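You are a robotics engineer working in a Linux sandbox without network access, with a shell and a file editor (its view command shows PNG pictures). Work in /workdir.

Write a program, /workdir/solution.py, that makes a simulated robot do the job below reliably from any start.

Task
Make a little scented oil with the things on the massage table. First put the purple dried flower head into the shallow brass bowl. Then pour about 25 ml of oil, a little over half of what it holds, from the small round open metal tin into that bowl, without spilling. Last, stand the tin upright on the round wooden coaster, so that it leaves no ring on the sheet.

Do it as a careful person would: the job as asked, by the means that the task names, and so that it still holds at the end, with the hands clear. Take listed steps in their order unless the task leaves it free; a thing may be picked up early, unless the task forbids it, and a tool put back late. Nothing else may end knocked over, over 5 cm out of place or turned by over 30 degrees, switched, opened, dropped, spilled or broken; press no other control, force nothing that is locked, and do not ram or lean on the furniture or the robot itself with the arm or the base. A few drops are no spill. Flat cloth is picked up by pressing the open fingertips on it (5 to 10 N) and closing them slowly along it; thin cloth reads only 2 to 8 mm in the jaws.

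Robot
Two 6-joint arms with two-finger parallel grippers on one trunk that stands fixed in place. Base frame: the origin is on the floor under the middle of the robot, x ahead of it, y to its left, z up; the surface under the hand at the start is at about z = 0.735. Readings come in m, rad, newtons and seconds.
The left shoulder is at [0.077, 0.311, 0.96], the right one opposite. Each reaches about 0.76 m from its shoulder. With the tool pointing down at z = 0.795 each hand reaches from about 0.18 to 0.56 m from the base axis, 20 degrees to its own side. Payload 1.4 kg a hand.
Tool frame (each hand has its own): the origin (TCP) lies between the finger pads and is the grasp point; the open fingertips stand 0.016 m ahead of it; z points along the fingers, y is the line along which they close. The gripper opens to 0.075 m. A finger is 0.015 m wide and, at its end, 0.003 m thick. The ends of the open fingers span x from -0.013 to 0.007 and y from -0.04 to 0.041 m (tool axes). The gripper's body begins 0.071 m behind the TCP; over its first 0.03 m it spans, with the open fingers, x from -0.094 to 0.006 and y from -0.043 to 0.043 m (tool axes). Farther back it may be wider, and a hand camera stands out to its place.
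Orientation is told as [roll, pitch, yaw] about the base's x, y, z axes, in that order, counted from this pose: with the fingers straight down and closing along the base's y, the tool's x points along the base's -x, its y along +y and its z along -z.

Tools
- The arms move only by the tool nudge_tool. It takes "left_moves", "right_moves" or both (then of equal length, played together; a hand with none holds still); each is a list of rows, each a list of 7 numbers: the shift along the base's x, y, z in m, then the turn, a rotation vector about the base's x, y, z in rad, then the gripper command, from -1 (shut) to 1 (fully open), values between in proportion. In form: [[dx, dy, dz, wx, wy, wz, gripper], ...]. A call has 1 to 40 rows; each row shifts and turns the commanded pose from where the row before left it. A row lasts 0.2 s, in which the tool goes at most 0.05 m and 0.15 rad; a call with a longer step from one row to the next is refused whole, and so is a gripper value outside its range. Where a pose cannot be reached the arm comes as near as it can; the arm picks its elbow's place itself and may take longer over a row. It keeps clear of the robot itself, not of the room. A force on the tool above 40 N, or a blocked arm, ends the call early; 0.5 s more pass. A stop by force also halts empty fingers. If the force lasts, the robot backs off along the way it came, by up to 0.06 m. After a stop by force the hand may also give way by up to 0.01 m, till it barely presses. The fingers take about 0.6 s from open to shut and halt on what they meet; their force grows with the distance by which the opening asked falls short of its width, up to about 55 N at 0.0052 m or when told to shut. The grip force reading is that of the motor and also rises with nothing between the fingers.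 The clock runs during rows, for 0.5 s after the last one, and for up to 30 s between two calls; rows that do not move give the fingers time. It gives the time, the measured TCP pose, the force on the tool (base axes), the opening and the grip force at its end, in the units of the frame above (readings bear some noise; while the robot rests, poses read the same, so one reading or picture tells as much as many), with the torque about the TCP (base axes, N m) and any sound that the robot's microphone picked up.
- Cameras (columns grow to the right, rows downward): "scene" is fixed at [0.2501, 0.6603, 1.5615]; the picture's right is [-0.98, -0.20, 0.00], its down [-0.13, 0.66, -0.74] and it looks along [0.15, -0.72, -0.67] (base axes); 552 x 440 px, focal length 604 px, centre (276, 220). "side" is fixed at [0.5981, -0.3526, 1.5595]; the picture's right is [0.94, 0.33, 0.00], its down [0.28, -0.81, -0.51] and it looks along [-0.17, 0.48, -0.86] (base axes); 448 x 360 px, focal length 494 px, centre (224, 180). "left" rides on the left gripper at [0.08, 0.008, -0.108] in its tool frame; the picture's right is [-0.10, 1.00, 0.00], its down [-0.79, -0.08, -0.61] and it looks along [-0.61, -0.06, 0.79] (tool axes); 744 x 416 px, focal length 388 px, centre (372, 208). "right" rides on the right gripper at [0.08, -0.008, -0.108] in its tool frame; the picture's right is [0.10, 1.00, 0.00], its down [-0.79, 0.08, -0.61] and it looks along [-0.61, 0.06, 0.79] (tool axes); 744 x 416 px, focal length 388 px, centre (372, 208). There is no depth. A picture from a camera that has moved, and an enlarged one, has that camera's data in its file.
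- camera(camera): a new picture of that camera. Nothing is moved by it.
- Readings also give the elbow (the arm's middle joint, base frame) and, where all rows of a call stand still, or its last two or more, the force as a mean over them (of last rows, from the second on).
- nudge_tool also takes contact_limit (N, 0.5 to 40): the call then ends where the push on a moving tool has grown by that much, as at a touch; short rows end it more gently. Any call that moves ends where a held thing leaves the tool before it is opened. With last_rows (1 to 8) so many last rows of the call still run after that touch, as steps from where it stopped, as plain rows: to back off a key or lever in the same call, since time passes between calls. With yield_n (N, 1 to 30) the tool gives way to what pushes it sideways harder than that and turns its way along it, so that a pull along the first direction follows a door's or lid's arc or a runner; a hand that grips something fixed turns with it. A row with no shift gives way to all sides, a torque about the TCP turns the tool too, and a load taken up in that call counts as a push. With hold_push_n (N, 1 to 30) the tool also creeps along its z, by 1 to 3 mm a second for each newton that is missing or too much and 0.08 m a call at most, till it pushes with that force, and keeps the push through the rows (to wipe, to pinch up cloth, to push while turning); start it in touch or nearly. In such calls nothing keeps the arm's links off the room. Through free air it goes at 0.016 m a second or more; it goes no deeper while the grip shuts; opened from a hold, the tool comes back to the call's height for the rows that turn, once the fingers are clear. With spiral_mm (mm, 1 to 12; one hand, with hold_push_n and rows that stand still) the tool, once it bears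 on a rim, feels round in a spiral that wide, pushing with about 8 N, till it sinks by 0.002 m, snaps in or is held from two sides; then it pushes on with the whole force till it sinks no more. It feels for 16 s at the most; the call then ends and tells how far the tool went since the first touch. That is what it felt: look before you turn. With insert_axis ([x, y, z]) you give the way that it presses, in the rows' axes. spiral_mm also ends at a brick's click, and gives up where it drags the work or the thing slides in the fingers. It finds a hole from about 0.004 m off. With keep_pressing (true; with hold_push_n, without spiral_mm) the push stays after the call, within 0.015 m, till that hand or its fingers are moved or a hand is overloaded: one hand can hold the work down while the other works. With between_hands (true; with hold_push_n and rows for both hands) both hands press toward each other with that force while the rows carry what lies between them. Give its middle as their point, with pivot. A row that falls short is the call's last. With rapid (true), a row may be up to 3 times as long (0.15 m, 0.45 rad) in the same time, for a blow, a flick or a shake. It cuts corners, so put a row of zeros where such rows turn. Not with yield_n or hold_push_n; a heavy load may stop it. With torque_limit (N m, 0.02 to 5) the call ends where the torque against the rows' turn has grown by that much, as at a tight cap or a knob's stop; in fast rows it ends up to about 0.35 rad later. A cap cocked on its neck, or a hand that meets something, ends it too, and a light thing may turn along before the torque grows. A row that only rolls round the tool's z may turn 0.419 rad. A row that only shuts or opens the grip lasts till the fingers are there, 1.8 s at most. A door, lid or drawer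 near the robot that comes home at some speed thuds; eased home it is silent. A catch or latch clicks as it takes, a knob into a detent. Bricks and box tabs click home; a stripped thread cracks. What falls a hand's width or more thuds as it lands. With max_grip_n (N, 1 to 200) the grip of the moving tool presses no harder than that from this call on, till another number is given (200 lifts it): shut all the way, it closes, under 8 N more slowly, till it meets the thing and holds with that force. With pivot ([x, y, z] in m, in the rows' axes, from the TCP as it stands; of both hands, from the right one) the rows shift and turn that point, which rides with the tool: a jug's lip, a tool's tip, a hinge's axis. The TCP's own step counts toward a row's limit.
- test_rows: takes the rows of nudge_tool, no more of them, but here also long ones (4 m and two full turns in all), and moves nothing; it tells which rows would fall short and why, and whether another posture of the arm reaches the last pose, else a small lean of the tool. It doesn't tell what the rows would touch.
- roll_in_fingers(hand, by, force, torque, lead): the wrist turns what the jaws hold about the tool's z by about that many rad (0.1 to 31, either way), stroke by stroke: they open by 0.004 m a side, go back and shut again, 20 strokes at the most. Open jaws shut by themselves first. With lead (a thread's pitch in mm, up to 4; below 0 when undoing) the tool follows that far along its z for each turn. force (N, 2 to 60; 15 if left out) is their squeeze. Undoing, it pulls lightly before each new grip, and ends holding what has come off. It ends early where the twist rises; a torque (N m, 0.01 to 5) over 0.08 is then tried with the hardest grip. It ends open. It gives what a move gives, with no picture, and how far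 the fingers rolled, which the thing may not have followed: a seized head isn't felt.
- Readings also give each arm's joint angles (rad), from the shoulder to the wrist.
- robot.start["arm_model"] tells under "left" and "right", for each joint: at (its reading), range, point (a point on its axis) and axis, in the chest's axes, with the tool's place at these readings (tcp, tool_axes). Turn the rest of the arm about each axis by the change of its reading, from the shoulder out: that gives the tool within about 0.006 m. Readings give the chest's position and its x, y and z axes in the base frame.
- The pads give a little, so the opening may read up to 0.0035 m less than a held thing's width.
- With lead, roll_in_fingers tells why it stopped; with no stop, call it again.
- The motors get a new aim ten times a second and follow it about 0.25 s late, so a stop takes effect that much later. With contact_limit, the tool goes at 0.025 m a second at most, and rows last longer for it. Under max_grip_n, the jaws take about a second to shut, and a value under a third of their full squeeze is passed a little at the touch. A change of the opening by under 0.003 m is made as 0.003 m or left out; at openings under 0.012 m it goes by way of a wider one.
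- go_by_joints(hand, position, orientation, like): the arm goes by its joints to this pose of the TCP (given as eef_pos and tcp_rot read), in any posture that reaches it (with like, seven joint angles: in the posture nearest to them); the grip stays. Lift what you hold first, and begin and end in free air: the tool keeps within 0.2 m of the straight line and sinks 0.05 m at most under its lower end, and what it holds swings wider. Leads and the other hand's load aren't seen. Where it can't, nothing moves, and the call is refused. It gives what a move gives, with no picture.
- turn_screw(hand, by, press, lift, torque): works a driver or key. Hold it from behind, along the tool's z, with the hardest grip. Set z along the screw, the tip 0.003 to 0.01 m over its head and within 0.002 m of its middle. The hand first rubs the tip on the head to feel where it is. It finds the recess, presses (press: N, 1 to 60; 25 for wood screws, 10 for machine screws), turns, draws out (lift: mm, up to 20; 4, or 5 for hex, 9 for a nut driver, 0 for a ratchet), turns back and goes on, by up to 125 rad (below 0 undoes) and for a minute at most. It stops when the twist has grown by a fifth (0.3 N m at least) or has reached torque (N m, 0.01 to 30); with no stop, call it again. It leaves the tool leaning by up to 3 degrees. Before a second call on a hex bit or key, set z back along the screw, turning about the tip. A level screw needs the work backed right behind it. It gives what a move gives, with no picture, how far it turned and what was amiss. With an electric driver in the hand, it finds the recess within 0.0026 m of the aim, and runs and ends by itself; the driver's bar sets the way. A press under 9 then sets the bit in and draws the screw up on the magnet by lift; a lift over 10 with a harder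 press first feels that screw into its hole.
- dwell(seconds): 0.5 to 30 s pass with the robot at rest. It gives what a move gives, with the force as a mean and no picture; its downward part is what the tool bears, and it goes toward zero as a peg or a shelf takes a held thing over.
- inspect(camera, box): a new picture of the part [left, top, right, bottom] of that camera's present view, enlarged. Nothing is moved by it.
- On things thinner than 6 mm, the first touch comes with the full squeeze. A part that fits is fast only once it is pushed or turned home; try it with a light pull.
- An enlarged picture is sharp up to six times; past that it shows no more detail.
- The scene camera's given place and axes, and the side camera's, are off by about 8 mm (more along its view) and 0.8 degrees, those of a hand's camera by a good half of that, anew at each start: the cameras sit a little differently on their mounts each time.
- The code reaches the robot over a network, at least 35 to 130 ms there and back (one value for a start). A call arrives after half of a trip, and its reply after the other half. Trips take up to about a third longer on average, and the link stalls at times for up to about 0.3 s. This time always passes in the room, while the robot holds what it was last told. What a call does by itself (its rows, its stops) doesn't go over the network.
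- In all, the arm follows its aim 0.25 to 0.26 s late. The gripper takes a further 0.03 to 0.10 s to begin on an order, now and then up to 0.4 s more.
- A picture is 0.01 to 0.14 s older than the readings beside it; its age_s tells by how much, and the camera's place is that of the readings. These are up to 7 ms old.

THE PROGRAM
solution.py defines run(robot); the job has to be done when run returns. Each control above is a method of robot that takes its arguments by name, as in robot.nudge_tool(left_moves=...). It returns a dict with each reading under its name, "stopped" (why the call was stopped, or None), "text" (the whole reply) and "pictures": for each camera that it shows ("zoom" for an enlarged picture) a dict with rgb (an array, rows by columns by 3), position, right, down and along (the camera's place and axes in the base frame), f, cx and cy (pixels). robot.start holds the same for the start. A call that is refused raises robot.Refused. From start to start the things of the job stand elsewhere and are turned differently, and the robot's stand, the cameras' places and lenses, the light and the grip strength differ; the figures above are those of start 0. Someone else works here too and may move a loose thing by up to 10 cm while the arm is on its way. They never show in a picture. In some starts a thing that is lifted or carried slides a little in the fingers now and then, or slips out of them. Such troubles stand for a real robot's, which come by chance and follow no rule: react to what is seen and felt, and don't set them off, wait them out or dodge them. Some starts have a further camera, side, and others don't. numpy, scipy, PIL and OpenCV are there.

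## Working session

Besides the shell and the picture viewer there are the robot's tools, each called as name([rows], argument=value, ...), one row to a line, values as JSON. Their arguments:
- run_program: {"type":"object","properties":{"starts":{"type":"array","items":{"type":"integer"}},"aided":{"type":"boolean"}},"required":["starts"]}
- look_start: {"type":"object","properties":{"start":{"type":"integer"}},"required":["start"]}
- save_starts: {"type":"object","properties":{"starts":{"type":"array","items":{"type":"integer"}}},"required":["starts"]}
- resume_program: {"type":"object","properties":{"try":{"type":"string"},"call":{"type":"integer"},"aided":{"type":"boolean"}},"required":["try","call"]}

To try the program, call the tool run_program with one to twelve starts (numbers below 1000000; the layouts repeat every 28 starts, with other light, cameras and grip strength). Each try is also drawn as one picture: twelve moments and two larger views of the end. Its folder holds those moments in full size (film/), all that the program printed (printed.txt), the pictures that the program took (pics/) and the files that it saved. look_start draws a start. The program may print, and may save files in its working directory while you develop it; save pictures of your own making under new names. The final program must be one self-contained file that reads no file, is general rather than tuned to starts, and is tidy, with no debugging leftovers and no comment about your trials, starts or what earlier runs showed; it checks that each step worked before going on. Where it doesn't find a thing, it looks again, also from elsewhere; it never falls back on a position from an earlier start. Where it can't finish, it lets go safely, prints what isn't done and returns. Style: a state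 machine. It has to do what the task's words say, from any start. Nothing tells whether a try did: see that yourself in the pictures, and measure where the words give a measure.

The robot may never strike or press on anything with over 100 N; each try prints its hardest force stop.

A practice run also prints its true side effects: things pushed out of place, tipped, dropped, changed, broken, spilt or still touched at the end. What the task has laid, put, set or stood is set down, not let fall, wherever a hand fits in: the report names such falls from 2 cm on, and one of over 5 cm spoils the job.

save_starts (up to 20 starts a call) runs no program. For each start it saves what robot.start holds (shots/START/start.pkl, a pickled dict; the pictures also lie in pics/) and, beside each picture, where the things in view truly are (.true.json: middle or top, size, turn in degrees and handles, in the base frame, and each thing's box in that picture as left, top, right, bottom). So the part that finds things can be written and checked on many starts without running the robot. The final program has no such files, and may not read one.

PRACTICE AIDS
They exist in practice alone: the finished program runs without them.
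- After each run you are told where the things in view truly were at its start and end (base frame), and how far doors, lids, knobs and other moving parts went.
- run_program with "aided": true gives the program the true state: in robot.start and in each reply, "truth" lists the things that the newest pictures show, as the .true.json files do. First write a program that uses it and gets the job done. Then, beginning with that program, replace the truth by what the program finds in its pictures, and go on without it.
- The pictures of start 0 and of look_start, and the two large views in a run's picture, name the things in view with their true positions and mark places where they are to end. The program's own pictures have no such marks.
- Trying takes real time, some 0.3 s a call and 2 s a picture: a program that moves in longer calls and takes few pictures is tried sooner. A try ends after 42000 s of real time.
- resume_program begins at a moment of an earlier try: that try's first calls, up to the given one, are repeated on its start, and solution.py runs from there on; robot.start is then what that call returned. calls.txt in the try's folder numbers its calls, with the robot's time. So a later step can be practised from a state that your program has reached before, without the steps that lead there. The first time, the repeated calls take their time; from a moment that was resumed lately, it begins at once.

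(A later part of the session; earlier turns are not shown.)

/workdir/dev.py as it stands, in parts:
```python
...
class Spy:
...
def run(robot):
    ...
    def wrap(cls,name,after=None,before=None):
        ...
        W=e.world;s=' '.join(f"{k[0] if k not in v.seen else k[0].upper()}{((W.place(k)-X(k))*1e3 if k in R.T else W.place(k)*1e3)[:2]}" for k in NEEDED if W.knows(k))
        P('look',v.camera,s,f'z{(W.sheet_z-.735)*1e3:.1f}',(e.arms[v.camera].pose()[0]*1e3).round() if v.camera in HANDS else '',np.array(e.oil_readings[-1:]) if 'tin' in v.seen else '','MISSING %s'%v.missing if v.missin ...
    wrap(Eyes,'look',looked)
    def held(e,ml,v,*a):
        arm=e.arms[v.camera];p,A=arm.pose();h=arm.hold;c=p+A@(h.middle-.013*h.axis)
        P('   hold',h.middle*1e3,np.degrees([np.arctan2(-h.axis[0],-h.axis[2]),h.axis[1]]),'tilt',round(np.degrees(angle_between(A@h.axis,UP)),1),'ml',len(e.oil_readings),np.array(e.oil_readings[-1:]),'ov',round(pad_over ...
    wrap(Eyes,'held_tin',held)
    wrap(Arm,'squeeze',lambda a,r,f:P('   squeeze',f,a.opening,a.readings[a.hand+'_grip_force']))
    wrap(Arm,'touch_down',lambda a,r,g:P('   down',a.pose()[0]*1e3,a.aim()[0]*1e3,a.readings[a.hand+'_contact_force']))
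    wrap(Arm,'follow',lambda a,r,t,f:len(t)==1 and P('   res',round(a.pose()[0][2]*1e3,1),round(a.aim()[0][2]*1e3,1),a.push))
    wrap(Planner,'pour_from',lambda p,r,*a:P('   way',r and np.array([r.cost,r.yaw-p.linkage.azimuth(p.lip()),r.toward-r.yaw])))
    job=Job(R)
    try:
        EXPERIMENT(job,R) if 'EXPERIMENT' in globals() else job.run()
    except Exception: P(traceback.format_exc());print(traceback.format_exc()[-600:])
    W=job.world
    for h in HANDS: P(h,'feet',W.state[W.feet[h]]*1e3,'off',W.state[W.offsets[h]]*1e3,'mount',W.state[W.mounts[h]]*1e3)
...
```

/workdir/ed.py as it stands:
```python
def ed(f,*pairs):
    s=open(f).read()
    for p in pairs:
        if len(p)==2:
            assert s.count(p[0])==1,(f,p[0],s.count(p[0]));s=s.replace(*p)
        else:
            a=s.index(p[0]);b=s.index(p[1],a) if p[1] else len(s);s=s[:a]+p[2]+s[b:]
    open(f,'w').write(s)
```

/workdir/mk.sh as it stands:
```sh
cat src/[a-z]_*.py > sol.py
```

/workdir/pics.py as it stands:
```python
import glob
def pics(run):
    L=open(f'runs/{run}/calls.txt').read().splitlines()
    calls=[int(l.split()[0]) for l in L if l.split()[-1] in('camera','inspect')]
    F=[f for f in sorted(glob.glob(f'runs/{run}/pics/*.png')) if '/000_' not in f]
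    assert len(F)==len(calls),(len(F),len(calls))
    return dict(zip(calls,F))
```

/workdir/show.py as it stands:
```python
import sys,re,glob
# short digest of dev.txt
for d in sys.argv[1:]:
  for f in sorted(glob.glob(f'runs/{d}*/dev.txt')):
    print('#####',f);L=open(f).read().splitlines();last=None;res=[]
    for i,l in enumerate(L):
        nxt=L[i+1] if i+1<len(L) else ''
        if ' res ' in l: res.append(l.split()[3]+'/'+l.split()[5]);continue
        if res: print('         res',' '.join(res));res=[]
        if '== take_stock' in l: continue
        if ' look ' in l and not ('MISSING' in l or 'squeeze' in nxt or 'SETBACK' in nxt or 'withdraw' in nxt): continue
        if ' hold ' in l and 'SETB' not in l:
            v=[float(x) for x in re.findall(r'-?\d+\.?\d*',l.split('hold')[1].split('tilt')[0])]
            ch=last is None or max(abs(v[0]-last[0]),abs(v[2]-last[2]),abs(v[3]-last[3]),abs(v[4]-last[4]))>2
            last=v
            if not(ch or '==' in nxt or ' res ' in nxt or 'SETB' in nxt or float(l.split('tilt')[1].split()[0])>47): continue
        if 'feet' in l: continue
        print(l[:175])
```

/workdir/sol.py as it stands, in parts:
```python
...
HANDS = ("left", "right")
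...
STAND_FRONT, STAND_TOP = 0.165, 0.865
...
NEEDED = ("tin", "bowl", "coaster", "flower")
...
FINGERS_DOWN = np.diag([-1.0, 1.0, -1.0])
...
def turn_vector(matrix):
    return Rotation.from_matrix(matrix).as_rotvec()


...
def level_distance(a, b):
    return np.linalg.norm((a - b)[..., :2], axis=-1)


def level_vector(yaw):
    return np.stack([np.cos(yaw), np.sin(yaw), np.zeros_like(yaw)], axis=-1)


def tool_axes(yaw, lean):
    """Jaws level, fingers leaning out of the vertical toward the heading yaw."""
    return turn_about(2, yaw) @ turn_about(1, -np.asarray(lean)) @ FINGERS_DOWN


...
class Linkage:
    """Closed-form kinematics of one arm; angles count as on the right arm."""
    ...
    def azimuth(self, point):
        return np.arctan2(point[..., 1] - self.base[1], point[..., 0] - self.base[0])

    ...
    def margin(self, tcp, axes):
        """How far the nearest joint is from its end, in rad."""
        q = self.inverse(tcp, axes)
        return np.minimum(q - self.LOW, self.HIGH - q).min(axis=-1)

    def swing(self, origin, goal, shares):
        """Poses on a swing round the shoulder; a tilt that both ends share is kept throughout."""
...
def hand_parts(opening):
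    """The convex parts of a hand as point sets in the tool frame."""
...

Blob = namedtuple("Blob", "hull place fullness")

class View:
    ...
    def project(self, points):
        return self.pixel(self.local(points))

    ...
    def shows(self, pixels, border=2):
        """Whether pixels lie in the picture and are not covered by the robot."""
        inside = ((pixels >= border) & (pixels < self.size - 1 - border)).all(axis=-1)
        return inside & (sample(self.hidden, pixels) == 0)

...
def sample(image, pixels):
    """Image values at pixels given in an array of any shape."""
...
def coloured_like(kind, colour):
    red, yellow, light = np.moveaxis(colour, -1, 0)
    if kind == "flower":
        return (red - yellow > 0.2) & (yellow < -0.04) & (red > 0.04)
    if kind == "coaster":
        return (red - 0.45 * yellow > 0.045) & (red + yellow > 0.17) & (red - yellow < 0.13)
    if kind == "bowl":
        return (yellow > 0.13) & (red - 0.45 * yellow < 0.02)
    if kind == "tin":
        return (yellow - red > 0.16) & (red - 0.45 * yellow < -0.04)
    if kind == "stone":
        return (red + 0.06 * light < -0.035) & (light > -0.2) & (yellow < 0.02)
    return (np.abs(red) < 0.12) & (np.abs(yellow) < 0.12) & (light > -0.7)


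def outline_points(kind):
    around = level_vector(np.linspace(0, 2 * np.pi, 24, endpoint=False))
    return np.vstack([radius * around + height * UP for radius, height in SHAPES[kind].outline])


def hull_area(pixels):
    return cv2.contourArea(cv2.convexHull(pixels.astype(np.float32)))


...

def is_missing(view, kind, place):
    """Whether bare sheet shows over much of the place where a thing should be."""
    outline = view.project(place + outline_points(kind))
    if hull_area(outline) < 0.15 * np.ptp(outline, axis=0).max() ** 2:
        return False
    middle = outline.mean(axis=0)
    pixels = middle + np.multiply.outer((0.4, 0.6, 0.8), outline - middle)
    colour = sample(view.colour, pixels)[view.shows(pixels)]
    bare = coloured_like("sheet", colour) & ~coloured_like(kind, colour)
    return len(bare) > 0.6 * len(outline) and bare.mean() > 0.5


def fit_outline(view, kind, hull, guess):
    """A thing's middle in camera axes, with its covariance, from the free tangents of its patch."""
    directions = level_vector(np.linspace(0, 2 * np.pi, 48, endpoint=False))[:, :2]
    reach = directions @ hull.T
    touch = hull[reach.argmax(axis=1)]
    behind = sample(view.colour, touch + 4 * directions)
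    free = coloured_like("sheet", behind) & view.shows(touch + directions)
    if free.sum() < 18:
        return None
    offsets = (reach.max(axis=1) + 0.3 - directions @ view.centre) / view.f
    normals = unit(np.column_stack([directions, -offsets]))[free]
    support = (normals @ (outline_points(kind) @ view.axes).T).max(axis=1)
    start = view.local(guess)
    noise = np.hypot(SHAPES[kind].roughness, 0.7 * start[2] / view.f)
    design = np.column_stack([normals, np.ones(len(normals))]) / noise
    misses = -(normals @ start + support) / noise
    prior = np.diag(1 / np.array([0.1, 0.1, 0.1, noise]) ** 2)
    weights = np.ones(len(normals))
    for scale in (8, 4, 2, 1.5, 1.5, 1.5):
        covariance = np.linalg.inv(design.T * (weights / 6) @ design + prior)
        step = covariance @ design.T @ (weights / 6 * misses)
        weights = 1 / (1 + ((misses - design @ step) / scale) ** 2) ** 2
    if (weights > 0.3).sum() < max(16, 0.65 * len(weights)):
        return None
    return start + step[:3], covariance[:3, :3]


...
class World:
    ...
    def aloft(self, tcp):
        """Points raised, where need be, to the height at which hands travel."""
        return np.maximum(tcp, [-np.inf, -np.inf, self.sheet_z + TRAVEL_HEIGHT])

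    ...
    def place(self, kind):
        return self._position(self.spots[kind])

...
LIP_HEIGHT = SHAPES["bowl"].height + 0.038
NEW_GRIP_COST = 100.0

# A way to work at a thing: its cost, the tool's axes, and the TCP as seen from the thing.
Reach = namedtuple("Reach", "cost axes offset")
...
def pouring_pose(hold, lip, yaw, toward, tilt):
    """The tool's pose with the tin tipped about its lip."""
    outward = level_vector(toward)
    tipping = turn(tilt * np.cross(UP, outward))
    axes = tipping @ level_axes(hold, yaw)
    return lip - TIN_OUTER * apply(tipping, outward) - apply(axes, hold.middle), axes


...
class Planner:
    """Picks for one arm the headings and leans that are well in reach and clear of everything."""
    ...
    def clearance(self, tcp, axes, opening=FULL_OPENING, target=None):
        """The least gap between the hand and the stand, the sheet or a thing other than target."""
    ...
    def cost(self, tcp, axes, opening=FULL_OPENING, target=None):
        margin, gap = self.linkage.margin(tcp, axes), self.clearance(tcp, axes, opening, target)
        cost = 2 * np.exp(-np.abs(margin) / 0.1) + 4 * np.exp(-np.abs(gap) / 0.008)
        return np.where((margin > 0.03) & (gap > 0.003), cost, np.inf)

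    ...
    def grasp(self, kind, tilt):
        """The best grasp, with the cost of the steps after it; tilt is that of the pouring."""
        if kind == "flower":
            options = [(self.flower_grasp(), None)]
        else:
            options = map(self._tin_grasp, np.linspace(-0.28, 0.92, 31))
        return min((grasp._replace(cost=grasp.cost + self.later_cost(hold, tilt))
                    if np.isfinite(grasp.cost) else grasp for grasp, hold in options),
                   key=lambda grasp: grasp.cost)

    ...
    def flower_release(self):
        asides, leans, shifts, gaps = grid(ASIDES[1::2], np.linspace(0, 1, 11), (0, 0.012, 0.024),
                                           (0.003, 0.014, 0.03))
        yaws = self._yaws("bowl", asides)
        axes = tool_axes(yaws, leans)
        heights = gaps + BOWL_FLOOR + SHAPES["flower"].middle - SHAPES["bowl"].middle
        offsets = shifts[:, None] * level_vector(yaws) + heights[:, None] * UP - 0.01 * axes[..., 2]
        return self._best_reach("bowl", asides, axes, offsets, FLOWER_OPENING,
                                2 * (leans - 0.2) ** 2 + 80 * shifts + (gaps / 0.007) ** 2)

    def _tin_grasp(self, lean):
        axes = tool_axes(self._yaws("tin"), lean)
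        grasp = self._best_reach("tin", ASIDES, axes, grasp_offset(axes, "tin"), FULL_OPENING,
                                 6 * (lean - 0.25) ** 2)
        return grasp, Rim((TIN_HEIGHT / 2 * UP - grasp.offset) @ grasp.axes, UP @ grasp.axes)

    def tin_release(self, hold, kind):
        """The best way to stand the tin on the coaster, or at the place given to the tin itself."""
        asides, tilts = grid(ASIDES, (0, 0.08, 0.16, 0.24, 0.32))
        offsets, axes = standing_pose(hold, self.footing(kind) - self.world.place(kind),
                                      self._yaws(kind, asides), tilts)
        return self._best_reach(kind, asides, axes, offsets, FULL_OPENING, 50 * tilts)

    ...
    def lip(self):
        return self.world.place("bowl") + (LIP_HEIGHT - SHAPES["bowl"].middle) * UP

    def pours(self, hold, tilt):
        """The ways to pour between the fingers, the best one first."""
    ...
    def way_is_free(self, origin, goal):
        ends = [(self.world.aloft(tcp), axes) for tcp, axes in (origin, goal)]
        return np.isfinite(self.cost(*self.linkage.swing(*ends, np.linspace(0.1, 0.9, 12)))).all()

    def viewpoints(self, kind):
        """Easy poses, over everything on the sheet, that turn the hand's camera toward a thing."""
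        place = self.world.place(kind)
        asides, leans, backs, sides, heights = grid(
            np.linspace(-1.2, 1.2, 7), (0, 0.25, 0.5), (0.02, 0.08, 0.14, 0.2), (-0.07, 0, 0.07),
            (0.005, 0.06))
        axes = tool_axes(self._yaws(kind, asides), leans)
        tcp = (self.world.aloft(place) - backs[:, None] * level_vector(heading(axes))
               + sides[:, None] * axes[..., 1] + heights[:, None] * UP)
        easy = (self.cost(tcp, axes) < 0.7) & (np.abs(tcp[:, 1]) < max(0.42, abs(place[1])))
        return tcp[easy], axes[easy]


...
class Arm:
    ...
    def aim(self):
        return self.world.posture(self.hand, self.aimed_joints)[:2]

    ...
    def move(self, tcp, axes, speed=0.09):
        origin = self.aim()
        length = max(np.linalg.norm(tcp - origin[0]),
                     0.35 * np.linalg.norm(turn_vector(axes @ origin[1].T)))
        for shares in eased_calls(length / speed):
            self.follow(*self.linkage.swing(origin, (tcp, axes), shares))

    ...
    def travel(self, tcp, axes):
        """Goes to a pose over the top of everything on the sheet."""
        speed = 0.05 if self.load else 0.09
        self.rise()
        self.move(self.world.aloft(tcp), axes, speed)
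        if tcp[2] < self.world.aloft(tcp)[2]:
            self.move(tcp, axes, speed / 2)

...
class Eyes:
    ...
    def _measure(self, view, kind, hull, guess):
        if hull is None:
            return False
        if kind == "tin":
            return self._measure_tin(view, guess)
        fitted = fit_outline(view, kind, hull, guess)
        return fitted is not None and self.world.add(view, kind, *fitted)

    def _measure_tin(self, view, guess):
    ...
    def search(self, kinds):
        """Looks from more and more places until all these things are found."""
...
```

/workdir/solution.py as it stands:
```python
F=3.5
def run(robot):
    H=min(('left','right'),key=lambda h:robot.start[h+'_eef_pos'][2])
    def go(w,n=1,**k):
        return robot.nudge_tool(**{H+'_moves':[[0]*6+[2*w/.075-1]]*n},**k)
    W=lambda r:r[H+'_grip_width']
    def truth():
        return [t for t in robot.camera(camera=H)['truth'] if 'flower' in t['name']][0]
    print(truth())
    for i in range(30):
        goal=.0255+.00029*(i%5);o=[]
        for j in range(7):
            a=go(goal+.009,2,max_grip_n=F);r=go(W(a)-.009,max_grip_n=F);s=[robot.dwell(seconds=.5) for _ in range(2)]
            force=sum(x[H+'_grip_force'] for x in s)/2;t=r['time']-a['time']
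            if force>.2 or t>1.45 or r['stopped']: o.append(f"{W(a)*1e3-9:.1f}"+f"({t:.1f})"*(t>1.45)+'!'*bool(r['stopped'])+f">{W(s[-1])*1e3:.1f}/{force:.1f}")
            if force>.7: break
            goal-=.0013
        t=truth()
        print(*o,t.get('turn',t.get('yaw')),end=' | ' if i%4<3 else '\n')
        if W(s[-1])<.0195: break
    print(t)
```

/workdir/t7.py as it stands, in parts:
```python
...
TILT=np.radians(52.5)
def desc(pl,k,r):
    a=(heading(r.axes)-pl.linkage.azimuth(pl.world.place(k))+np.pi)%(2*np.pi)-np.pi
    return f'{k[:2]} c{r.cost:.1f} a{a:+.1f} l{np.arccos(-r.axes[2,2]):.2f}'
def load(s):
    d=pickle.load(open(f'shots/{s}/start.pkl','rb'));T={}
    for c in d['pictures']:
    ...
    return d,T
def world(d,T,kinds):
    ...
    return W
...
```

View /workdir/m1.png

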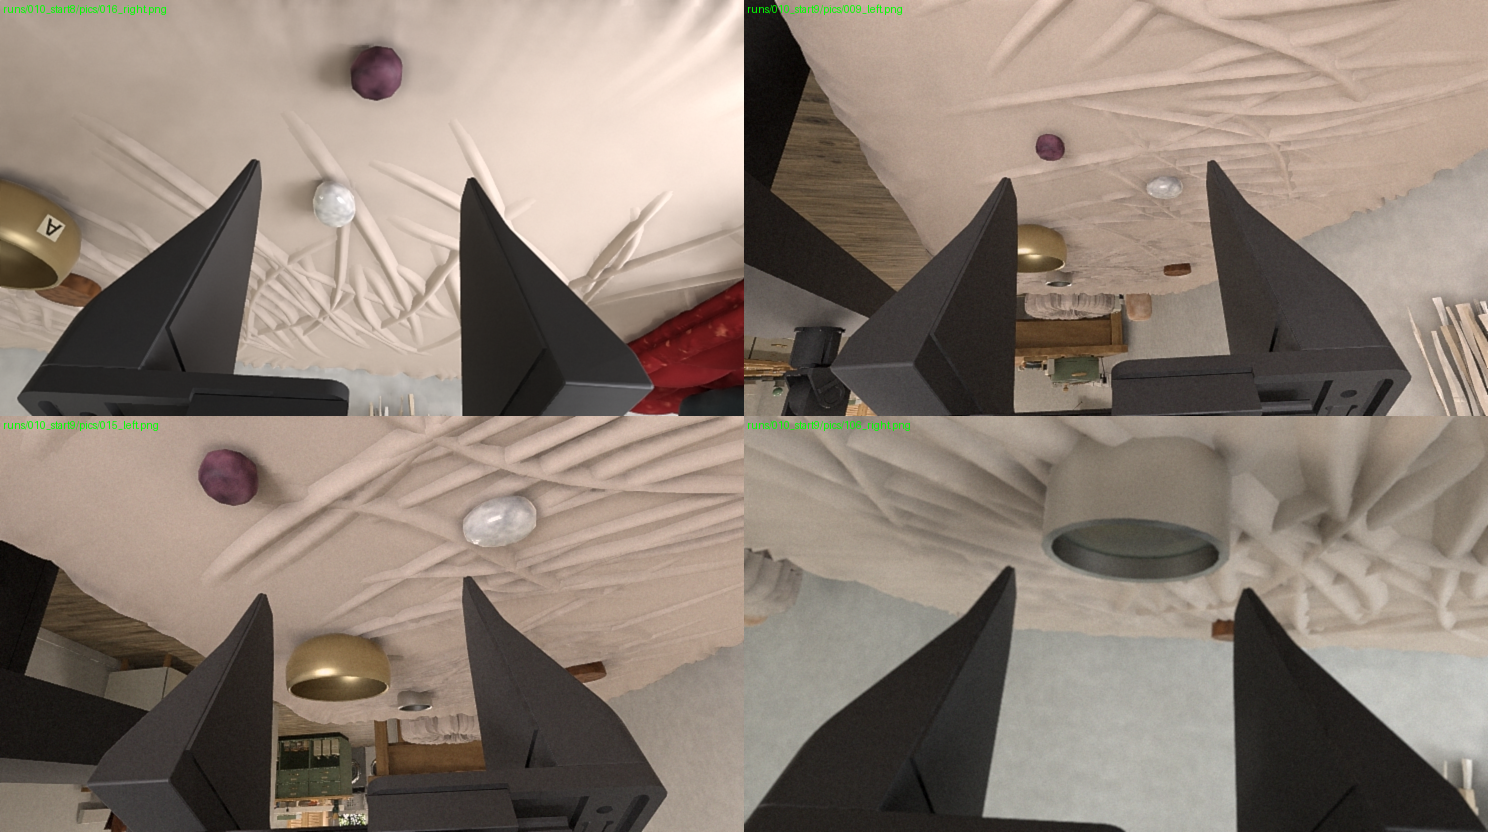

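```bash
cd /workdir && python3 - <<'EOF'
from ed import ed
ed('src/b_vision.py',('def is_missing','def fit_outline','''def is_missing(view, kind, place):
    """Whether bare sheet shows over much of the place where a thing should be."""
    outline = view.project(place + outline_points(kind))
    far = view.camera in HANDS and np.linalg.norm(place - view.place) > CLOSE_VIEW
    if far or hull_area(outline) < 0.15 * np.ptp(outline, axis=0).max() ** 2:
        return False
    middle = outline.mean(axis=0)
    inside, around = [sample(view.colour, pixels)[view.shows(pixels)] for pixels in
                      middle + np.multiply.outer([(0.4, 0.6, 0.8), (1.5, 1.8, 2.1)], outline - middle)]
    if min(len(inside), len(around)) < 0.6 * len(outline):
        return False
    light = inside[:, 2] > np.median(around[:, 2]) - 0.3
    return np.mean(light & coloured_like("sheet", inside) & ~coloured_like(kind, inside)) > 0.5


'''),('''Blob = namedtuple''','''CLOSE_VIEW = 0.3

Blob = namedtuple'''))
ed('src/g_eyes.py',('''        if hull is None:
            return False
        if kind == "tin":
            return self._measure_tin(view, guess)
        fitted = fit_outline(view, kind, hull, guess)
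''','''        if kind == "tin":
            close = np.linalg.norm(guess - view.place) < CLOSE_VIEW
            likely = hull is not None or (close and not is_missing(view, kind, guess))
            return likely and self._measure_tin(view, guess)
        fitted = None if hull is None else fit_outline(view, kind, hull, guess)
'''))
EOF
sh mk.sh; cat > t9.py <<'EOF'
from sol import *
from pics import pics
import json
from PIL import Image
def view(f,cam):
    j=json.load(open(f[:-4]+'.json'));j['rgb']=np.array(Image.open(f).convert('RGB'));return j
b=pics('010_start9');j=view(b[86],'right');print({k:v for k,v in j.items() if k!='rgb'})
EOF
python3 t9.py; cat > t8.py <<'EOF'
from t7 import *
d,T=load(11)
T2={k:v+[-.003,0,0] for k,v in T.items()};W=world(d,T2,NEEDED[:3]);pl=Planner(W,'right')
for lean in np.linspace(-.28,0,8):
    g,hold=pl._tin_grasp(lean);rl=pl.tin_release(hold,'coaster');po=pl.pours(hold,TILT)[0]
    ends=[(W.aloft(t),a) for t,a in (pouring_pose(hold,pl.lip(),po.yaw,po.toward,0),(W.place('coaster')+rl.offset,rl.axes))];t,a=pl.linkage.swing(*ends,np.linspace(.1,.9,12))
    print(round(lean,2),desc(pl,'tin',g),round(pl.clearance(W.place('tin')+g.offset,g.axes,.075,'tin')*1e3,1),desc(pl,'coaster',rl),np.round(po,2),pl.linkage.margin(t,a).min().round(2),pl.clearance(t,a).min().round(3))
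EOF
python3 t8.py
```

```text
{'position': [0.3316, -0.3674, 0.8059], 'right': [0.1657, 0.9845, -0.0567], 'down': [0.1659, 0.0288, 0.9857], 'along': [0.9721, -0.1728, -0.1586], 'f': 387.8, 'cx': 372.0, 'cy': 208.0, 'age_s': 0.127}
-0.28 ti c2.7 a+0.0 l0.28 11.0 co c1.1 a-1.7 l0.28 [1.09 1.14 4.28] -0.23 0.031
-0.24 ti c2.9 a+0.0 l0.24 8.2 co c1.1 a-1.7 l0.24 [1.01 0.67 3.81] 0.06 0.031
-0.2 ti c3.3 a+0.9 l0.20 6.5 co c1.1 a-1.7 l0.20 [0.97 0.67 3.81] 0.13 0.031
-0.16 ti c3.3 a+0.9 l0.16 5.3 co c1.1 a-1.7 l0.16 [0.94 0.67 3.81] 0.18 0.031
-0.12 ti c3.5 a+0.9 l0.12 4.0 co c1.1 a-1.7 l0.12 [0.93 0.67 3.81] 0.2 0.032
-0.08 ti c3.8 a-1.2 l0.08 3.4 co c1.2 a-1.7 l0.08 [0.92 0.67 3.81] 0.21 0.032
-0.04 ti cinf a-1.7 l0.04 -3.7 co c1.2 a-1.7 l0.04 [0.92 0.67 3.81] 0.22 0.032
0.0 ti cinf a-1.7 l0.00 -3.8 co c1.3 a-1.7 l0.00 [0.92 0.67 3.81] 0.23 0.032
```

```bash
cd /workdir && sed -i 's/np.linspace(-0.28, 0.92, 31)/np.linspace(-0.24, 0.92, 30)/' src/e_plan.py && sh mk.sh && cat > exp7.py <<'EOF'
import re
def run(robot):
    L=Linkage('right',robot.start);p0=np.array(robot.start['right_eef_pos']);A0=Rotation.from_euler('xyz',robot.start['right_tcp_rot']).as_matrix()@FINGERS_DOWN
    model=np.vstack(hand_parts(.075));first=True
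    for z in (.755,.79,.835,.895):
      for az,aside in ((0,0),(.2,.9),(.8,0),(.8,.8),(.8,-.8)):
        o=[]
        for lean in (-.24,0,.25,.5):
            A=tool_axes(az+aside,lean);R=np.linspace(.4,.1,38);P=L.base+R[:,None]*level_vector(np.array(az));P[:,2]=z
            rows=[list(P[0]-p0)+list(turn_vector(A@A0.T))+[1]]+[list(b-a)+[0,0,0,1] for a,b in zip(P,P[1:])]
            t=robot.test_rows(right_moves=[[float(x) for x in r] for r in rows])['text']
            if first: print(t[:700]);first=False
            m=re.search(r'row (\d+): ([^;]*)',t)
            if not m: o.append('ok');continue
            p=P[int(m[1])-1];pts=p+model@A.T
            o.append(f"r{R[int(m[1])-1]:.3f} {m[2][-9:]} s{np.maximum(pts[:,0]-STAND_FRONT,pts[:,2]-STAND_TOP).min()*1e3:.0f} b{level_distance(pts,L.base).min()*1e3:.0f} m{L.margin(p,A):.1f}")
        print(z,az,aside,' | '.join(o))
EOF
cat sol.py exp7.py > solution.py
```

```text
(no output)
```

run_program(starts=[11], aided=true)

```text
start 11: the program ran to its end; ended at 5 s after 80 calls; force stops 0; side effects: none; picture: runs/039_start11/film.png
truly, at the start (base frame, m): dried flower head middle [0.296, 0.093, 0.745], turned 135.0 degrees; singing bowl middle [0.323, -0.093, 0.761], turned 89.0 degrees; empty balm tin middle [0.243, -0.27, 0.748], turned 38.0 degrees; wooden coaster middle [0.537, -0.095, 0.744], turned -59.0 degrees; knee bolster middle [0.45, 0.7, 0.85]; howlite stone middle [0.368, 0.15, 0.746], turned 0.0 degrees; neck pillow middle [0.26, 0.76, 0.841]
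truly, at the end (base frame, m): dried flower head middle [0.296, 0.093, 0.745], turned 135.0 degrees; singing bowl middle [0.323, -0.093, 0.761], turned 89.0 degrees; empty balm tin middle [0.243, -0.27, 0.748], turned 38.0 degrees; wooden coaster middle [0.537, -0.095, 0.744], turned -59.0 degrees; knee bolster middle [0.45, 0.7, 0.85]; howlite stone middle [0.368, 0.15, 0.746], turned 0.0 degrees; neck pillow middle [0.26, 0.76, 0.841]
3 ot's body s-20 b96 m0.1
0.755 0.8 0 r0.197 ot's body s-12 b126 m0.8 | r0.214 ot's body s-12 b115 m0.6 | r0.270 ot's body s-16 b143 m0.6 | r0.286 ot's body s-22 b139 m0.4
0.755 0.8 0.8 r0.238 ot's body s-12 b178 m0.9 | r0.238 ot's body s-12 b165 m0.7 | r0.238 ot's body s-11 b155 m0.5 | r0.238 ot's body s-11 b150 m0.3
0.755 0.8 -0.8 r0.132 ot's body s-23 b78 m0.4 | r0.165 ot's body s-4 b100 m0.4 | r0.327 ot's body s-4 b237 m0.9 | r0.359 ot's body s-2 b259 m0.9
0.79 0 0 r0.124 ot's body s9 b53 m0.5 | r0.141 ot's body s29 b42 m0.4 | r0.165 ot's body s3 b38 m0.2 | r0.246 ot's body s-6 b99 m0.3
0.79 0.2 0.9 r0.149 ot's body s-15 b99 m0.5 | r0.157 ot's body s-13 b103 m0.4 | r0.165 ot's body s-15 b99 m0.3 | r0.173 ot's body s-16 b96 m0.2
0.79 0.8 0 r0.197 ot's body s-11 b126 m0.8 | r0.214 ot's body s-11 b115 m0.7 | r0.230 ot's body s-11 b103 m0.5 | r0.286 ot's body s-16 b139 m0.5
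0.79 0.8 0.8 r0.238 ot's body s-12 b178 m0.8 | r0.238 ot's body s-11 b165 m0.7 | r0.230 ot's body s-15 b149 m0.5 | r0.230 ot's body s-14 b142 m0.4
0.79 0.8 -0.8 r0.149 ot's body s-12 b93 m0.5 | r0.149 ot's body s-8 b87 m0.4 | r0.173 ot's body s-7 b104 m0.3 | r0.351 ot's body s-7 b252 m0.9
0.835 0 0 r0.132 ot's body s17 b61 m0.6 | r0.165 ot's body s53 b66 m0.6 | r0.181 ot's body s48 b54 m0.4 | r0.181 ot's body s16 b34 m0.2
0.835 0.2 0.9 r0.141 ot's body s-14 b92 m0.5 | r0.149 ot's body s-7 b97 m0.4 | r0.149 ot's body s-8 b84 m0.3 | r0.157 ot's body s-9 b80 m0.3
0.835 0.8 0 r0.197 ot's body s-7 b126 m0.6 | r0.197 ot's body s-9 b98 m0.7 | r0.205 ot's body s-8 b78 m0.5 | r0.214 ot's body s-8 b66 m0.3
0.835 0.8 0.8 r0.222 ot's body s-7 b162 m0.6 | r0.214 ot's body s-7 b142 m0.7 | r0.214 ot's body s-8 b135 m0.5 | r0.214 ot's body s-11 b127 m0.4
0.835 0.8 -0.8 r0.157 ot's body s-6 b100 m0.6 | r0.149 ot's body s-8 b87 m0.5 | r0.157 ot's body s-8 b93 m0.4 | r0.173 ot's body s-2 b91 m0.3
0.895 0 0 r0.400 shoulder) s224 b329 m-0.2 | r0.149 ot's body s37 b50 m0.5 | r0.181 ot's body s63 b54 m0.6 | r0.214 ot's body s76 b66 m0.5
0.895 0.2 0.9 ok | r0.108 ot's body s14 b62 m0.4 | r0.116 ot's body s13 b54 m0.5 | r0.124 ot's body s13 b49 m0.4
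0.895 0.8 0 r0.400 shoulder) s129 b329 m-0.2 | r0.149 ot's body s14 b50 m0.5 | r0.181 ot's body s13 b54 m0.6 | r0.214 ot's body s16 b66 m0.5
0.895 0.8 0.8 r0.100 ot's body s13 b52 m0.4 | r0.108 ot's body s14 b58 m0.4 | r0.116 ot's body s13 b60 m0.5 | r0.124 ot's body s13 b51 m0.4
0.895 0.8 -0.8 ok | ok | r0.108 ot's body s13 b52 m0.4 | r0.124 ot's body s13 b51 m0.4
```

```bash
cd /workdir && python3 - <<'EOF'
from ed import ed
ed('src/f_arm.py',('''        self.move(self.world.aloft(tcp), axes, speed)
        if tcp[2] < self.world.aloft(tcp)[2]:
''','''        goal = self.world.aloft(tcp), axes
        if not self.planner.way_is_free(self.aim(), goal):
            self.move(*self.planner.detour(self.aim(), goal), speed)
        self.move(*goal, speed)
        if tcp[2] < goal[0][2]:
'''))
ed('src/e_plan.py',('''    def viewpoints(''','''    def detour(self, origin, goal):
        """The pose halfway between two others, moved to an easy distance from the shoulder."""
        (tcp,), (axes,) = self.linkage.swing(origin, goal, [0.5])
        shift = EASY_RADIUS - level_distance(tcp, self.linkage.base)
        return tcp + shift * level_vector(self.linkage.azimuth(tcp)), axes

    def viewpoints('''),('NEW_GRIP_COST = 100.0\n','NEW_GRIP_COST = 100.0\nEASY_RADIUS = 0.32\n'),('(0.003, 0.014, 0.03)','(0.005, 0.014, 0.03)'))
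ed('dev.py',("    wrap(Arm,'touch_down'","    wrap(Arm,'grip_force',lambda a,r:P('   pinch',a.opening,round(r,2)))\n    wrap(Planner,'detour',lambda p,r,*a:P('   DETOUR',r[0]*1e3))\n    wrap(Arm,'touch_down'"))
ed('show.py',("'squeeze' in nxt","'squeeze' in nxt or 'pinch' in nxt"))
EOF
sh mk.sh && cat sol.py dev.py > solution.py; (python3 t7.py 0 > o0.txt & python3 t7.py 1 > o1.txt; wait); cat o0.txt o1.txt | cut -c1-170 | grep -v '^[0-9]* [lr] .*True|.*True$'
```

```text
    coaster [ 0.72 -0.11] r fl c2.5 a+0.0 l0.37 bo c2.2 a+0.0 l0.30 True| r ti c4.6 a+0.0 l0.88 pour 0.6 co c0.5 a+0.2 l0.88 True late 100.0
    bowl [0.48 0.16] l fl c2.3 a+0.0 l0.07 bo c2.2 a+0.0 l0.30 True| r ti c3.1 a+0.0 l0.68 pour 1.9 co c0.0 a+0.0 l0.68 True late 100.0
    coaster [ 0.72 -0.04] l fl c2.3 a+0.0 l0.07 bo c2.2 a+0.0 l0.30 True| r ti c11.4 a+0.0 l0.92 pour 0.9 co c5.3 a+0.0 l1.00 True late 100.0
72 3
    coaster [ 0.51 -0.03] r fl c2.3 a+0.0 l0.15 bo c2.2 a+0.0 l0.30 True| r ti c4.9 a+0.8 l0.24 pour 1.0 co c1.3 a-1.7 l0.24 False late 2.3
    coaster [ 0.59 -0.07] r fl c2.3 a+0.0 l0.15 bo c2.2 a+0.0 l0.30 True| r ti c102.6 a+0.8 l0.24 pour 1.0 co cinf a-1.7 l0.24 False late 100.0
    coaster [ 0.77 -0.22] r fl c2.3 a+0.0 l0.15 bo c2.2 a+0.0 l0.30 True| r ti c18.0 a+0.0 l0.84 pour 0.9 co c14.5 a-0.3 l1.08 True late 100.0
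72 3
```

```bash
cd /workdir && python3 - <<'EOF'
from ed import ed
ed('src/e_plan.py',('''        shift = EASY_RADIUS - level_distance(tcp, self.linkage.base)
        return tcp + shift * level_vector(self.linkage.azimuth(tcp)), axes
''','''        tcps = tcp + np.outer(np.linspace(-0.12, 0.12, 9), level_vector(self.linkage.azimuth(tcp)))
        costs = self.cost(tcps, axes)
        return (tcps[costs.argmin()] if np.isfinite(costs).any() else tcp), axes
'''),('EASY_RADIUS = 0.32\n',''),('moved to an easy distance','moved to the easiest distance'))
EOF
sh mk.sh && cat sol.py dev.py > solution.py; cat > t8.py <<'EOF'
from t7 import *
d,T=load(11);W=world(d,T,NEEDED[:3]);pl=Planner(W,'right')
print(pl.detour((np.array([.194,-.159,.895]),tool_axes(1.8,.5)),(np.array([.22,-.2,.895]),tool_axes(-.4,.5))))
EOF
python3 t8.py
```

```text
(array([ 0.3, -0.1,  0.9]), array([[-0.67, -0.64,  0.37],
       [-0.57,  0.76,  0.31],
       [-0.48,  0.  , -0.88]]))
```

run_program(starts=[11,10,9,13,14,15], aided=true)

```text
start 11: the program ran to its end; ended at 330 s after 233 calls; force stops 0; side effects: none; picture: runs/040_start11/film.png
truly, at the start (base frame, m): dried flower head middle [0.296, 0.093, 0.745], turned 135.0 degrees; singing bowl middle [0.323, -0.093, 0.761], turned 89.0 degrees; empty balm tin middle [0.243, -0.27, 0.748], turned 38.0 degrees; wooden coaster middle [0.537, -0.095, 0.744], turned -59.0 degrees; knee bolster middle [0.45, 0.7, 0.85]; howlite stone middle [0.368, 0.15, 0.746], turned 0.0 degrees; neck pillow middle [0.26, 0.76, 0.841]
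truly, at the end (base frame, m): dried flower head middle [0.324, -0.092, 0.749], turned 116.0 degrees; singing bowl middle [0.323, -0.093, 0.761], turned 89.0 degrees; empty balm tin middle [0.539, -0.096, 0.766], turned -42.0 degrees; wooden coaster middle [0.537, -0.095, 0.744], turned -59.0 degrees; neck pillow middle [0.26, 0.76, 0.841]; knee bolster middle [0.45, 0.7, 0.85]; howlite stone middle [0.368, 0.15, 0.746], turned 0.0 degrees
Done (about 24 ml poured)

start 10: the program ran to its end; ended at 311 s after 209 calls; force stops 0; side effects: none; picture: runs/040_start10/film.png
truly, at the start (base frame, m): dried flower head middle [0.303, 0.274, 0.745], turned -115.0 degrees; singing bowl middle [0.412, -0.022, 0.761], turned -3.0 degrees; empty balm tin middle [0.255, -0.186, 0.748], turned 179.0 degrees; wooden coaster middle [0.578, -0.178, 0.744], turned 117.0 degrees; howlite stone middle [0.469, 0.2, 0.746], turned 0.0 degrees
truly, at the end (base frame, m): dried flower head middle [0.415, -0.038, 0.75], turned -173.0 degrees; singing bowl middle [0.412, -0.022, 0.761], turned -3.0 degrees; empty balm tin middle [0.577, -0.178, 0.766], turned 91.0 degrees; wooden coaster middle [0.578, -0.178, 0.744], turned 117.0 degrees; howlite stone middle [0.469, 0.2, 0.746], turned 0.0 degrees
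Done (about 24 ml poured)

start 9: the program ran to its end; ended at 509 s after 363 calls; force stops 0; side effects: none; picture: runs/040_start9/film.png
truly, at the start (base frame, m): dried flower head middle [0.394, 0.147, 0.745], turned 150.0 degrees; singing bowl middle [0.39, -0.13, 0.761], turned -52.0 degrees; empty balm tin middle [0.467, -0.39, 0.748], turned 13.0 degrees; wooden coaster middle [0.721, -0.312, 0.744], turned -134.0 degrees; howlite stone middle [0.54, 0.083, 0.746], turned 0.0 degrees
truly, at the end (base frame, m): dried flower head middle [0.402, -0.192, 0.749], turned 105.0 degrees; singing bowl middle [0.4, -0.185, 0.761], turned -51.0 degrees; empty balm tin middle [0.723, -0.311, 0.766], turned 18.0 degrees; wooden coaster middle [0.722, -0.312, 0.744], turned -134.0 degrees; neck pillow middle [0.31, 0.81, 0.841]
truly, parts that move: cradle clamp lever turns from 0 (shut) to 80 (open) degrees: 0 at the start, 0 to 0 on the way, 0 at the end; face cradle turns from -15 (shut) to 20 (open) degrees: 0 at the start, 0 to 0 on the way, 0 at the end
put_flower: the bowl is not where it was
withdraw: the right arm stopped: stopped in row 30 (right hand): the arm was blocked; the commanded pose is now the measured one
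pick_tin: the right arm stopped: right hand out of reach, approached as far as the arm can: row 1 (row 1: joint 3, 4 at its end (1 is at the shoulder); short by 0.003 m and 0.0 rad)
pick_tin: the right arm stopped: right hand out of reach, approached as far as the arm can: row 3 (row 3: joint 3, 4 at its end (1 is at the shoulder); short by 0.004 m and 0.0 rad)
pick_tin: the right arm stopped: right hand out of reach, approached as far as the arm can: row 3 (row 3: joint 3, 4 at its end (1 is at the shoulder); short by 0.003 m and 0.017 rad)
pick_tin: the right arm stopped: right hand out of reach, approached as far as the arm can: row 6 (row 6: joint 3, 4 at its end (1 is at the shoulder); short by 0.011 m and 0.017 rad)
pick_tin: the right arm stopped: right hand out of reach, approached as far as the arm can: row 5 (row 5: joint 3, 4 at its end (1 is at the shoulder); short by 0.01 m and 0.017 rad)
pick_tin: the right arm stopped: right hand out of reach, approached as far as the arm can: row 6 (row 6: joint 3, 4 at its end (1 is at the shoulder); short by 0.01 m and 0.0 rad)
pick_tin: the right arm stopped: right hand out of reach, approached as far as the arm can: row 6 (row 6: joint 3, 4 at its end (1 is at the shoulder); short by 0.013 m and 0.0 rad)
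pick_tin: the right arm stopped: right hand out of reach, approached as far as the arm can: row 5 (row 5: joint 3, 4 at its end (1 is at the shoulder); short by 0.014 m and 0.035 rad)
pick_tin: the right arm stopped: right hand out of reach, approached as far as the arm can: row 4 (row 4: joint 3, 4 at its end (1 is at the shoulder); short by 0.01 m and 0.017 rad)
pick_tin: the right arm stopped: right hand out of reach, approached as far as the arm can: row 5 (row 5: joint 3, 4 at its end (1 is at the shoulder); short by 0.012 m and 0.017 rad)
pick_tin: the right arm stopped: right hand out of reach, approached as far as the arm can: row 3 (row 3: joint 3, 4 at its end (1 is at the shoulder); short by 0.005 m and 0.017 rad)
Done (about 24 ml poured)

start 13: the program ran to its end; ended at 317 s after 222 calls; force stops 0; side effects: none; picture: runs/040_start13/film.png
truly, at the start (base frame, m): dried flower head middle [0.388, 0.112, 0.745], turned 143.0 degrees; singing bowl middle [0.484, -0.172, 0.761], turned 57.0 degrees; empty balm tin middle [0.341, -0.495, 0.748], turned -108.0 degrees; wooden coaster middle [0.67, -0.42, 0.744], turned -25.0 degrees
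truly, at the end (base frame, m): dried flower head middle [0.485, -0.173, 0.749], turned 109.0 degrees; singing bowl middle [0.484, -0.172, 0.761], turned 57.0 degrees; empty balm tin middle [0.668, -0.421, 0.766], turned -75.0 degrees; wooden coaster middle [0.67, -0.42, 0.744], turned -25.0 degrees; neck pillow middle [0.31, 0.76, 0.841]; knee bolster middle [0.5, 0.7, 0.85]
truly, parts that move: cradle clamp lever turns from 0 (shut) to 80 (open) degrees: 0 at the start, 0 to 0 on the way, 0 at the end
Done (about 24 ml poured)

start 14: the program ran to its end; ended at 370 s after 256 calls; force stops 0; side effects: none; picture: runs/040_start14/film.png
truly, at the start (base frame, m): dried flower head middle [0.458, 0.162, 0.745], turned 35.0 degrees; singing bowl middle [0.368, -0.163, 0.761], turned -168.0 degrees; empty balm tin middle [0.397, -0.398, 0.748], turned -170.0 degrees; wooden coaster middle [0.663, -0.289, 0.744], turned 2.0 degrees; howlite stone middle [0.49, 0.093, 0.746], turned 0.0 degrees
truly, at the end (base frame, m): dried flower head middle [0.369, -0.166, 0.749], turned 17.0 degrees; singing bowl middle [0.368, -0.163, 0.761], turned -168.0 degrees; empty balm tin middle [0.661, -0.289, 0.766], turned -146.0 degrees; wooden coaster middle [0.663, -0.289, 0.744], turned 2.0 degrees; neck pillow middle [0.26, 0.86, 0.841]; knee bolster middle [0.45, 0.8, 0.85]; cradle clamp lever middle [0.382, -0.7, 0.653], turned to 0.0 degrees (shut 0.0, open 80.0)
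truly, parts that move: cradle clamp lever turns from 0 (shut) to 80 (open) degrees: 0 at the start, 0 to 0 on the way, 0 at the end; face cradle turns from -15 (shut) to 20 (open) degrees: 0 at the start, 0 to 0 on the way, 0 at the end; arm sling turns from -14 (shut) to 14 (open) degrees: 0 at the start, 0 to 0 on the way, 0 at the end
pour: the right arm stopped: stopped in row 13 (right hand): the held thing left the tool; the commanded pose is now the measured one
Done (about 24 ml poured)

start 15: the program ran to its end; ended at 322 s after 242 calls; force stops 0; side effects: none; picture: runs/040_start15/film.png
truly, at the start (base frame, m): dried flower head middle [0.449, 0.418, 0.745], turned 17.0 degrees; singing bowl middle [0.392, 0.129, 0.761], turned -179.0 degrees; empty balm tin middle [0.429, -0.122, 0.748], turned 126.0 degrees; wooden coaster middle [0.602, 0.124, 0.744], turned -137.0 degrees; neck pillow middle [0.26, 0.86, 0.841]; knee bolster middle [0.45, 0.8, 0.85]; howlite stone middle [0.49, 0.331, 0.746], turned 0.0 degrees
truly, at the end (base frame, m): dried flower head middle [0.398, 0.125, 0.749], turned -18.0 degrees; singing bowl middle [0.392, 0.129, 0.761], turned -179.0 degrees; empty balm tin middle [0.603, 0.125, 0.766], turned 155.0 degrees; wooden coaster middle [0.602, 0.124, 0.744], turned -137.0 degrees; howlite stone middle [0.49, 0.331, 0.746], turned 0.0 degrees; neck pillow middle [0.26, 0.86, 0.841]; cradle clamp lever middle [0.382, -0.7, 0.653], turned to 0.0 degrees (shut 0.0, open 80.0); knee bolster middle [0.45, 0.8, 0.85]
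truly, parts that move: cradle clamp lever turns from 0 (shut) to 80 (open) degrees: 0 at the start, 0 to 0 on the way, 0 at the end
Done (about 24 ml poured)
```

```bash
cd /workdir && python3 show.py 040_start9 | grep -v 'ODD\|== pick_tin' | cut -c1-170 | head -70; python3 show.py 040_start14 | tail -32
```

```text
##### runs/040_start9/dev.txt
  4     2 == pick_flower
 33    51 look left t[-1.7  1.2] b[-2.8  0.5] c[-2.  3.] F[-3.5  1.9] z1.0 [388. 150. 756.]  
 38    57    pinch 0.0261 0.0
 43    63    pinch 0.023 0.73
 48    68    pinch 0.0222 1.03
 51    72    pinch 0.0222 1.13
 56    80    pinch 0.0222 0.9
 56    80 == put_flower
 60    90    pinch 0.0222 1.2
 63    90 look left t[-1.8  0.6] B[-3.4 -0.5] C[-1.9  1.8] z0.8 [ 386. -125.  841.]  
 63    90 SETBACK put_flower the bowl is not where it was
 66    94    pinch 0.0222 1.3
 66    94 == put_flower
 70   101    pinch 0.0222 1.47
 73   101 look left t[-1.6  0.4] B[-3.1 -0.4] C[-1.6  1.2] z0.7 [ 395. -180.  838.]  
 77   108    pinch 0.0222 1.1
 78   108 look left t[-1.6  0.6] B[-3.  -0.3] C[-1.6  1.3] z0.8 [ 394. -181.  809.]  
 83   115    pinch 0.0222 0.8
 84   115 look left t[-1.6  0.8] B[-3.1 -0.1] C[-1.7  1.6] z0.8 [ 394. -181.  771.]  
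 88   121    pinch 0.0222 0.97
 92   126 == check_flower
139   199 look right T[ 0.2 -0.3] b[-1.3 -0.4] c[0.7 1.3] z0.9 [ 460. -390.  755.] [31.5] 
141   203    squeeze 6 0.0589 10.5
142   204    squeeze 20 0.0589 16.9
145   209    hold [-7.9 -0.2 -1. ] [44.2  0. ] tilt 1.5 ml 9 [31.5] ov 21 (1, array([-0.5, -0.8,  1.3])) 0.0589 16.7
145   209 == pour
145   209    way [0.6 0.  0. ]
182   258    hold [-7.1 -0.5 -1.1] [44.2  0.1] tilt 49.3 ml 9 [31.5] ov 20 (49, array([-1.5, -0.4,  1.7])) 0.0589 16.8
196   284    hold [-7.1  1.1 -1.6] [43.8  0.2] tilt 0.4 ml 0 [] ov 20 (0, array([-0.5, -0.7,  0.7])) 0.0581 16.5
197   287 == stand_tin
203   296    hold [-4.1 -1.1 -1.4] [40.8 -0.2] tilt 2.8 ml 0 [] ov 17 (3, array([-1. , -2. ,  1.7])) 0.0566 17.1
214   306    hold [-4.9  1.5 -3.5] [37.8 -0.5] tilt 1.3 ml 0 [] ov 19 (0, array([-2.6,  1.9, -1.7])) 0.0566 16.9
225   316    hold [-5.2 -1.1 -4. ] [37.7 -0.3] tilt 2.3 ml 0 [] ov 20 (0, array([-7.4, -2.1, -6.6])) 0.0566 16.6
         res 775.2/5.4 774.2/6.0 774.8/5.4 774.9/6.1 774.9/5.7 775.1/7.1 775.1/6.7 774.7/5.8 774.8/7.2 775.4/7.2 774.6/6.2 774.3/7.8
239   331    down [ 710.4 -313.6  775.5] [ 705.3 -312.1  774.3] [-1.7, 0.9, 2.5]
242   337 == check_tin
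242   337    DETOUR [ 528.7 -261.8  838. ]
249   351 look right T[0.4 0. ] b[-0.9 -0.4] c[-0.3  1. ] z1.0 [ 643. -340.  846.] [6.1] 
249   351 == withdraw
250   359 SETBACK withdraw the right arm stopped: stopped in row 30 (right hand): the arm was blocked; the commanded pose is now the measured one
252   361 SETBACK pick_tin the right arm stopped: right hand out of reach, approached as far as the arm can: row 1 (row 1: joint 3, 4 at its end (1 is at the shoulder); s
254   363 SETBACK pick_tin the right arm stopped: right hand out of reach, approached as far as the arm can: row 3 (row 3: joint 3, 4 at its end (1 is at the shoulder); s
256   366 SETBACK pick_tin the right arm stopped: right hand out of reach, approached as far as the arm can: row 3 (row 3: joint 3, 4 at its end (1 is at the shoulder); s
258   369 SETBACK pick_tin the right arm stopped: right hand out of reach, approached as far as the arm can: row 6 (row 6: joint 3, 4 at its end (1 is at the shoulder); s
260   372 SETBACK pick_tin the right arm stopped: right hand out of reach, approached as far as the arm can: row 5 (row 5: joint 3, 4 at its end (1 is at the shoulder); s
262   375 SETBACK pick_tin the right arm stopped: right hand out of reach, approached as far as the arm can: row 6 (row 6: joint 3, 4 at its end (1 is at the shoulder); s
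264   378 SETBACK pick_tin the right arm stopped: right hand out of reach, approached as far as the arm can: row 6 (row 6: joint 3, 4 at its end (1 is at the shoulder); s
266   381 SETBACK pick_tin the right arm stopped: right hand out of reach, approached as far as the arm can: row 5 (row 5: joint 3, 4 at its end (1 is at the shoulder); s
268   384 SETBACK pick_tin the right arm stopped: right hand out of reach, approached as far as the arm can: row 4 (row 4: joint 3, 4 at its end (1 is at the shoulder); s
270   387 SETBACK pick_tin the right arm stopped: right hand out of reach, approached as far as the arm can: row 5 (row 5: joint 3, 4 at its end (1 is at the shoulder); s
272   389 SETBACK pick_tin the right arm stopped: right hand out of reach, approached as far as the arm can: row 3 (row 3: joint 3, 4 at its end (1 is at the shoulder); s
317   451    squeeze 6 0.0597 7.2
319   454    squeeze 20 0.0593 15.8
322   458    hold [-6.6  1.   0.2] [44.1 -0. ] tilt 0.7 ml 8 [6.8] ov 19 (1, array([-0.7,  1. ,  2. ])) 0.0593 16.0
322   458 == stand_tin
         res 779.0/1.4
         res 778.5/1.6
         res 779.3/0.9
         res 775.4/1.7
         res 774.4/2.0
         res 774.7/2.0
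         res 775.3/1.0
354   489    down [ 718.  -311.9  775.9] [ 716.3 -311.8  775.2] [0.7, 0.1, 0.4]
357   495 == check_tin
362   502 look right T[-1.9  0.4] b[-1.4 -0.7] c[-1.1  0.8] z0.9 [ 644. -308.  900.] [5.4] 
362   502 == withdraw
363   509 ml 30.801889685383173 6.501416119918482 52.4853423965281 0.0
 66    90    pinch 0.0244 1.3
 67    90 look left t[-0.1  3.2] B[0.4 2.7] C[1.2 2.3] z0.4 [ 366. -156.  806.]  
 78   102    pinch 0.0244 1.3
 79   102 look left t[-0.1  3.2] B[0.4 2.7] C[1.2 2.3] z0.4 [ 367. -156.  771.]  
 84   108    pinch 0.0244 1.33
 88   114 == check_flower
 90   115 == pick_tin
128   182 look right T[-9.5 -1.2] b[-7.6 -0.8] c[-7.2 -2.7] z0.4 [ 383. -398.  756.] [31.5] 
130   186    squeeze 6 0.0592 6.8
132   188    squeeze 20 0.0588 15.9
135   193    hold [-6.8  0.4 -2.9] [30.2  0.2] tilt 1.2 ml 15 [31.7] ov 22 (1, array([-9.9, -1.6,  1.2])) 0.0588 15.9
135   193 == pour
135   193    way [0.7 0.2 0. ]
136   197    ODD {'stopped in row 13 (right hand)': 'the held thing left the tool; the commanded pose is now the measured one'} stopped in row 13 (right hand): the held thing 
136   197 SETBACK pour the right arm stopped: stopped in row 13 (right hand): the held thing left the tool; the commanded pose is now the measured one
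142   200 == pick_tin
177   242 look right T[-8.5 -1.3] b[-7.5 -0.6] C[-8.  -2.9] z1.1 [ 385. -365.  756.] [31.7] 
179   246    squeeze 6 0.058 6.0
180   247    squeeze 20 0.058 17.4
183   252    hold [-8.9  0.8 -2.9] [30.  -0.1] tilt 0.8 ml 28 [31.9] ov 22 (1, array([-9.1, -0.5,  2. ])) 0.0578 17.4
183   252 == pour
183   252    way [0.7 0.2 0. ]
219   298    hold [-8.2  0.5 -3.3] [30.4  0.2] tilt 49.6 ml 31 [32.2] ov 22 (49, array([-8.2, -0.4,  1.4])) 0.0578 16.8
226   319    hold [-8.9 -0.7 -3.3] [29.9 -0.1] tilt 0.3 ml 0 [] ov 22 (0, array([-7.5, -1.3,  1.3])) 0.0578 17.6
227   321 == stand_tin
238   336    hold [-9.  -1.5 -3.5] [30. -0.] tilt 0.2 ml 0 [] ov 23 (0, array([-6.6, -2.1, -0.9])) 0.0578 17.3
         res 775.8/1.1 771.9/0.5 771.2/-0.1 771.2/1.9 771.4/1.7
245   344    down [ 648.7 -290.7  771. ] [ 649.1 -290.2  771.1] [4.0, -0.2, 2.0]
248   349 == check_tin
254   360 look right T[-5.3 -2.4] b[-7.5 -0.3] c[-7.2 -3.1] z1.2 [ 583. -283.  842.] [6.6] 
254   360 == withdraw
256   370 ml 30.801889685383173 6.568050006441979 52.4853423965281 0.19881735014163976
```

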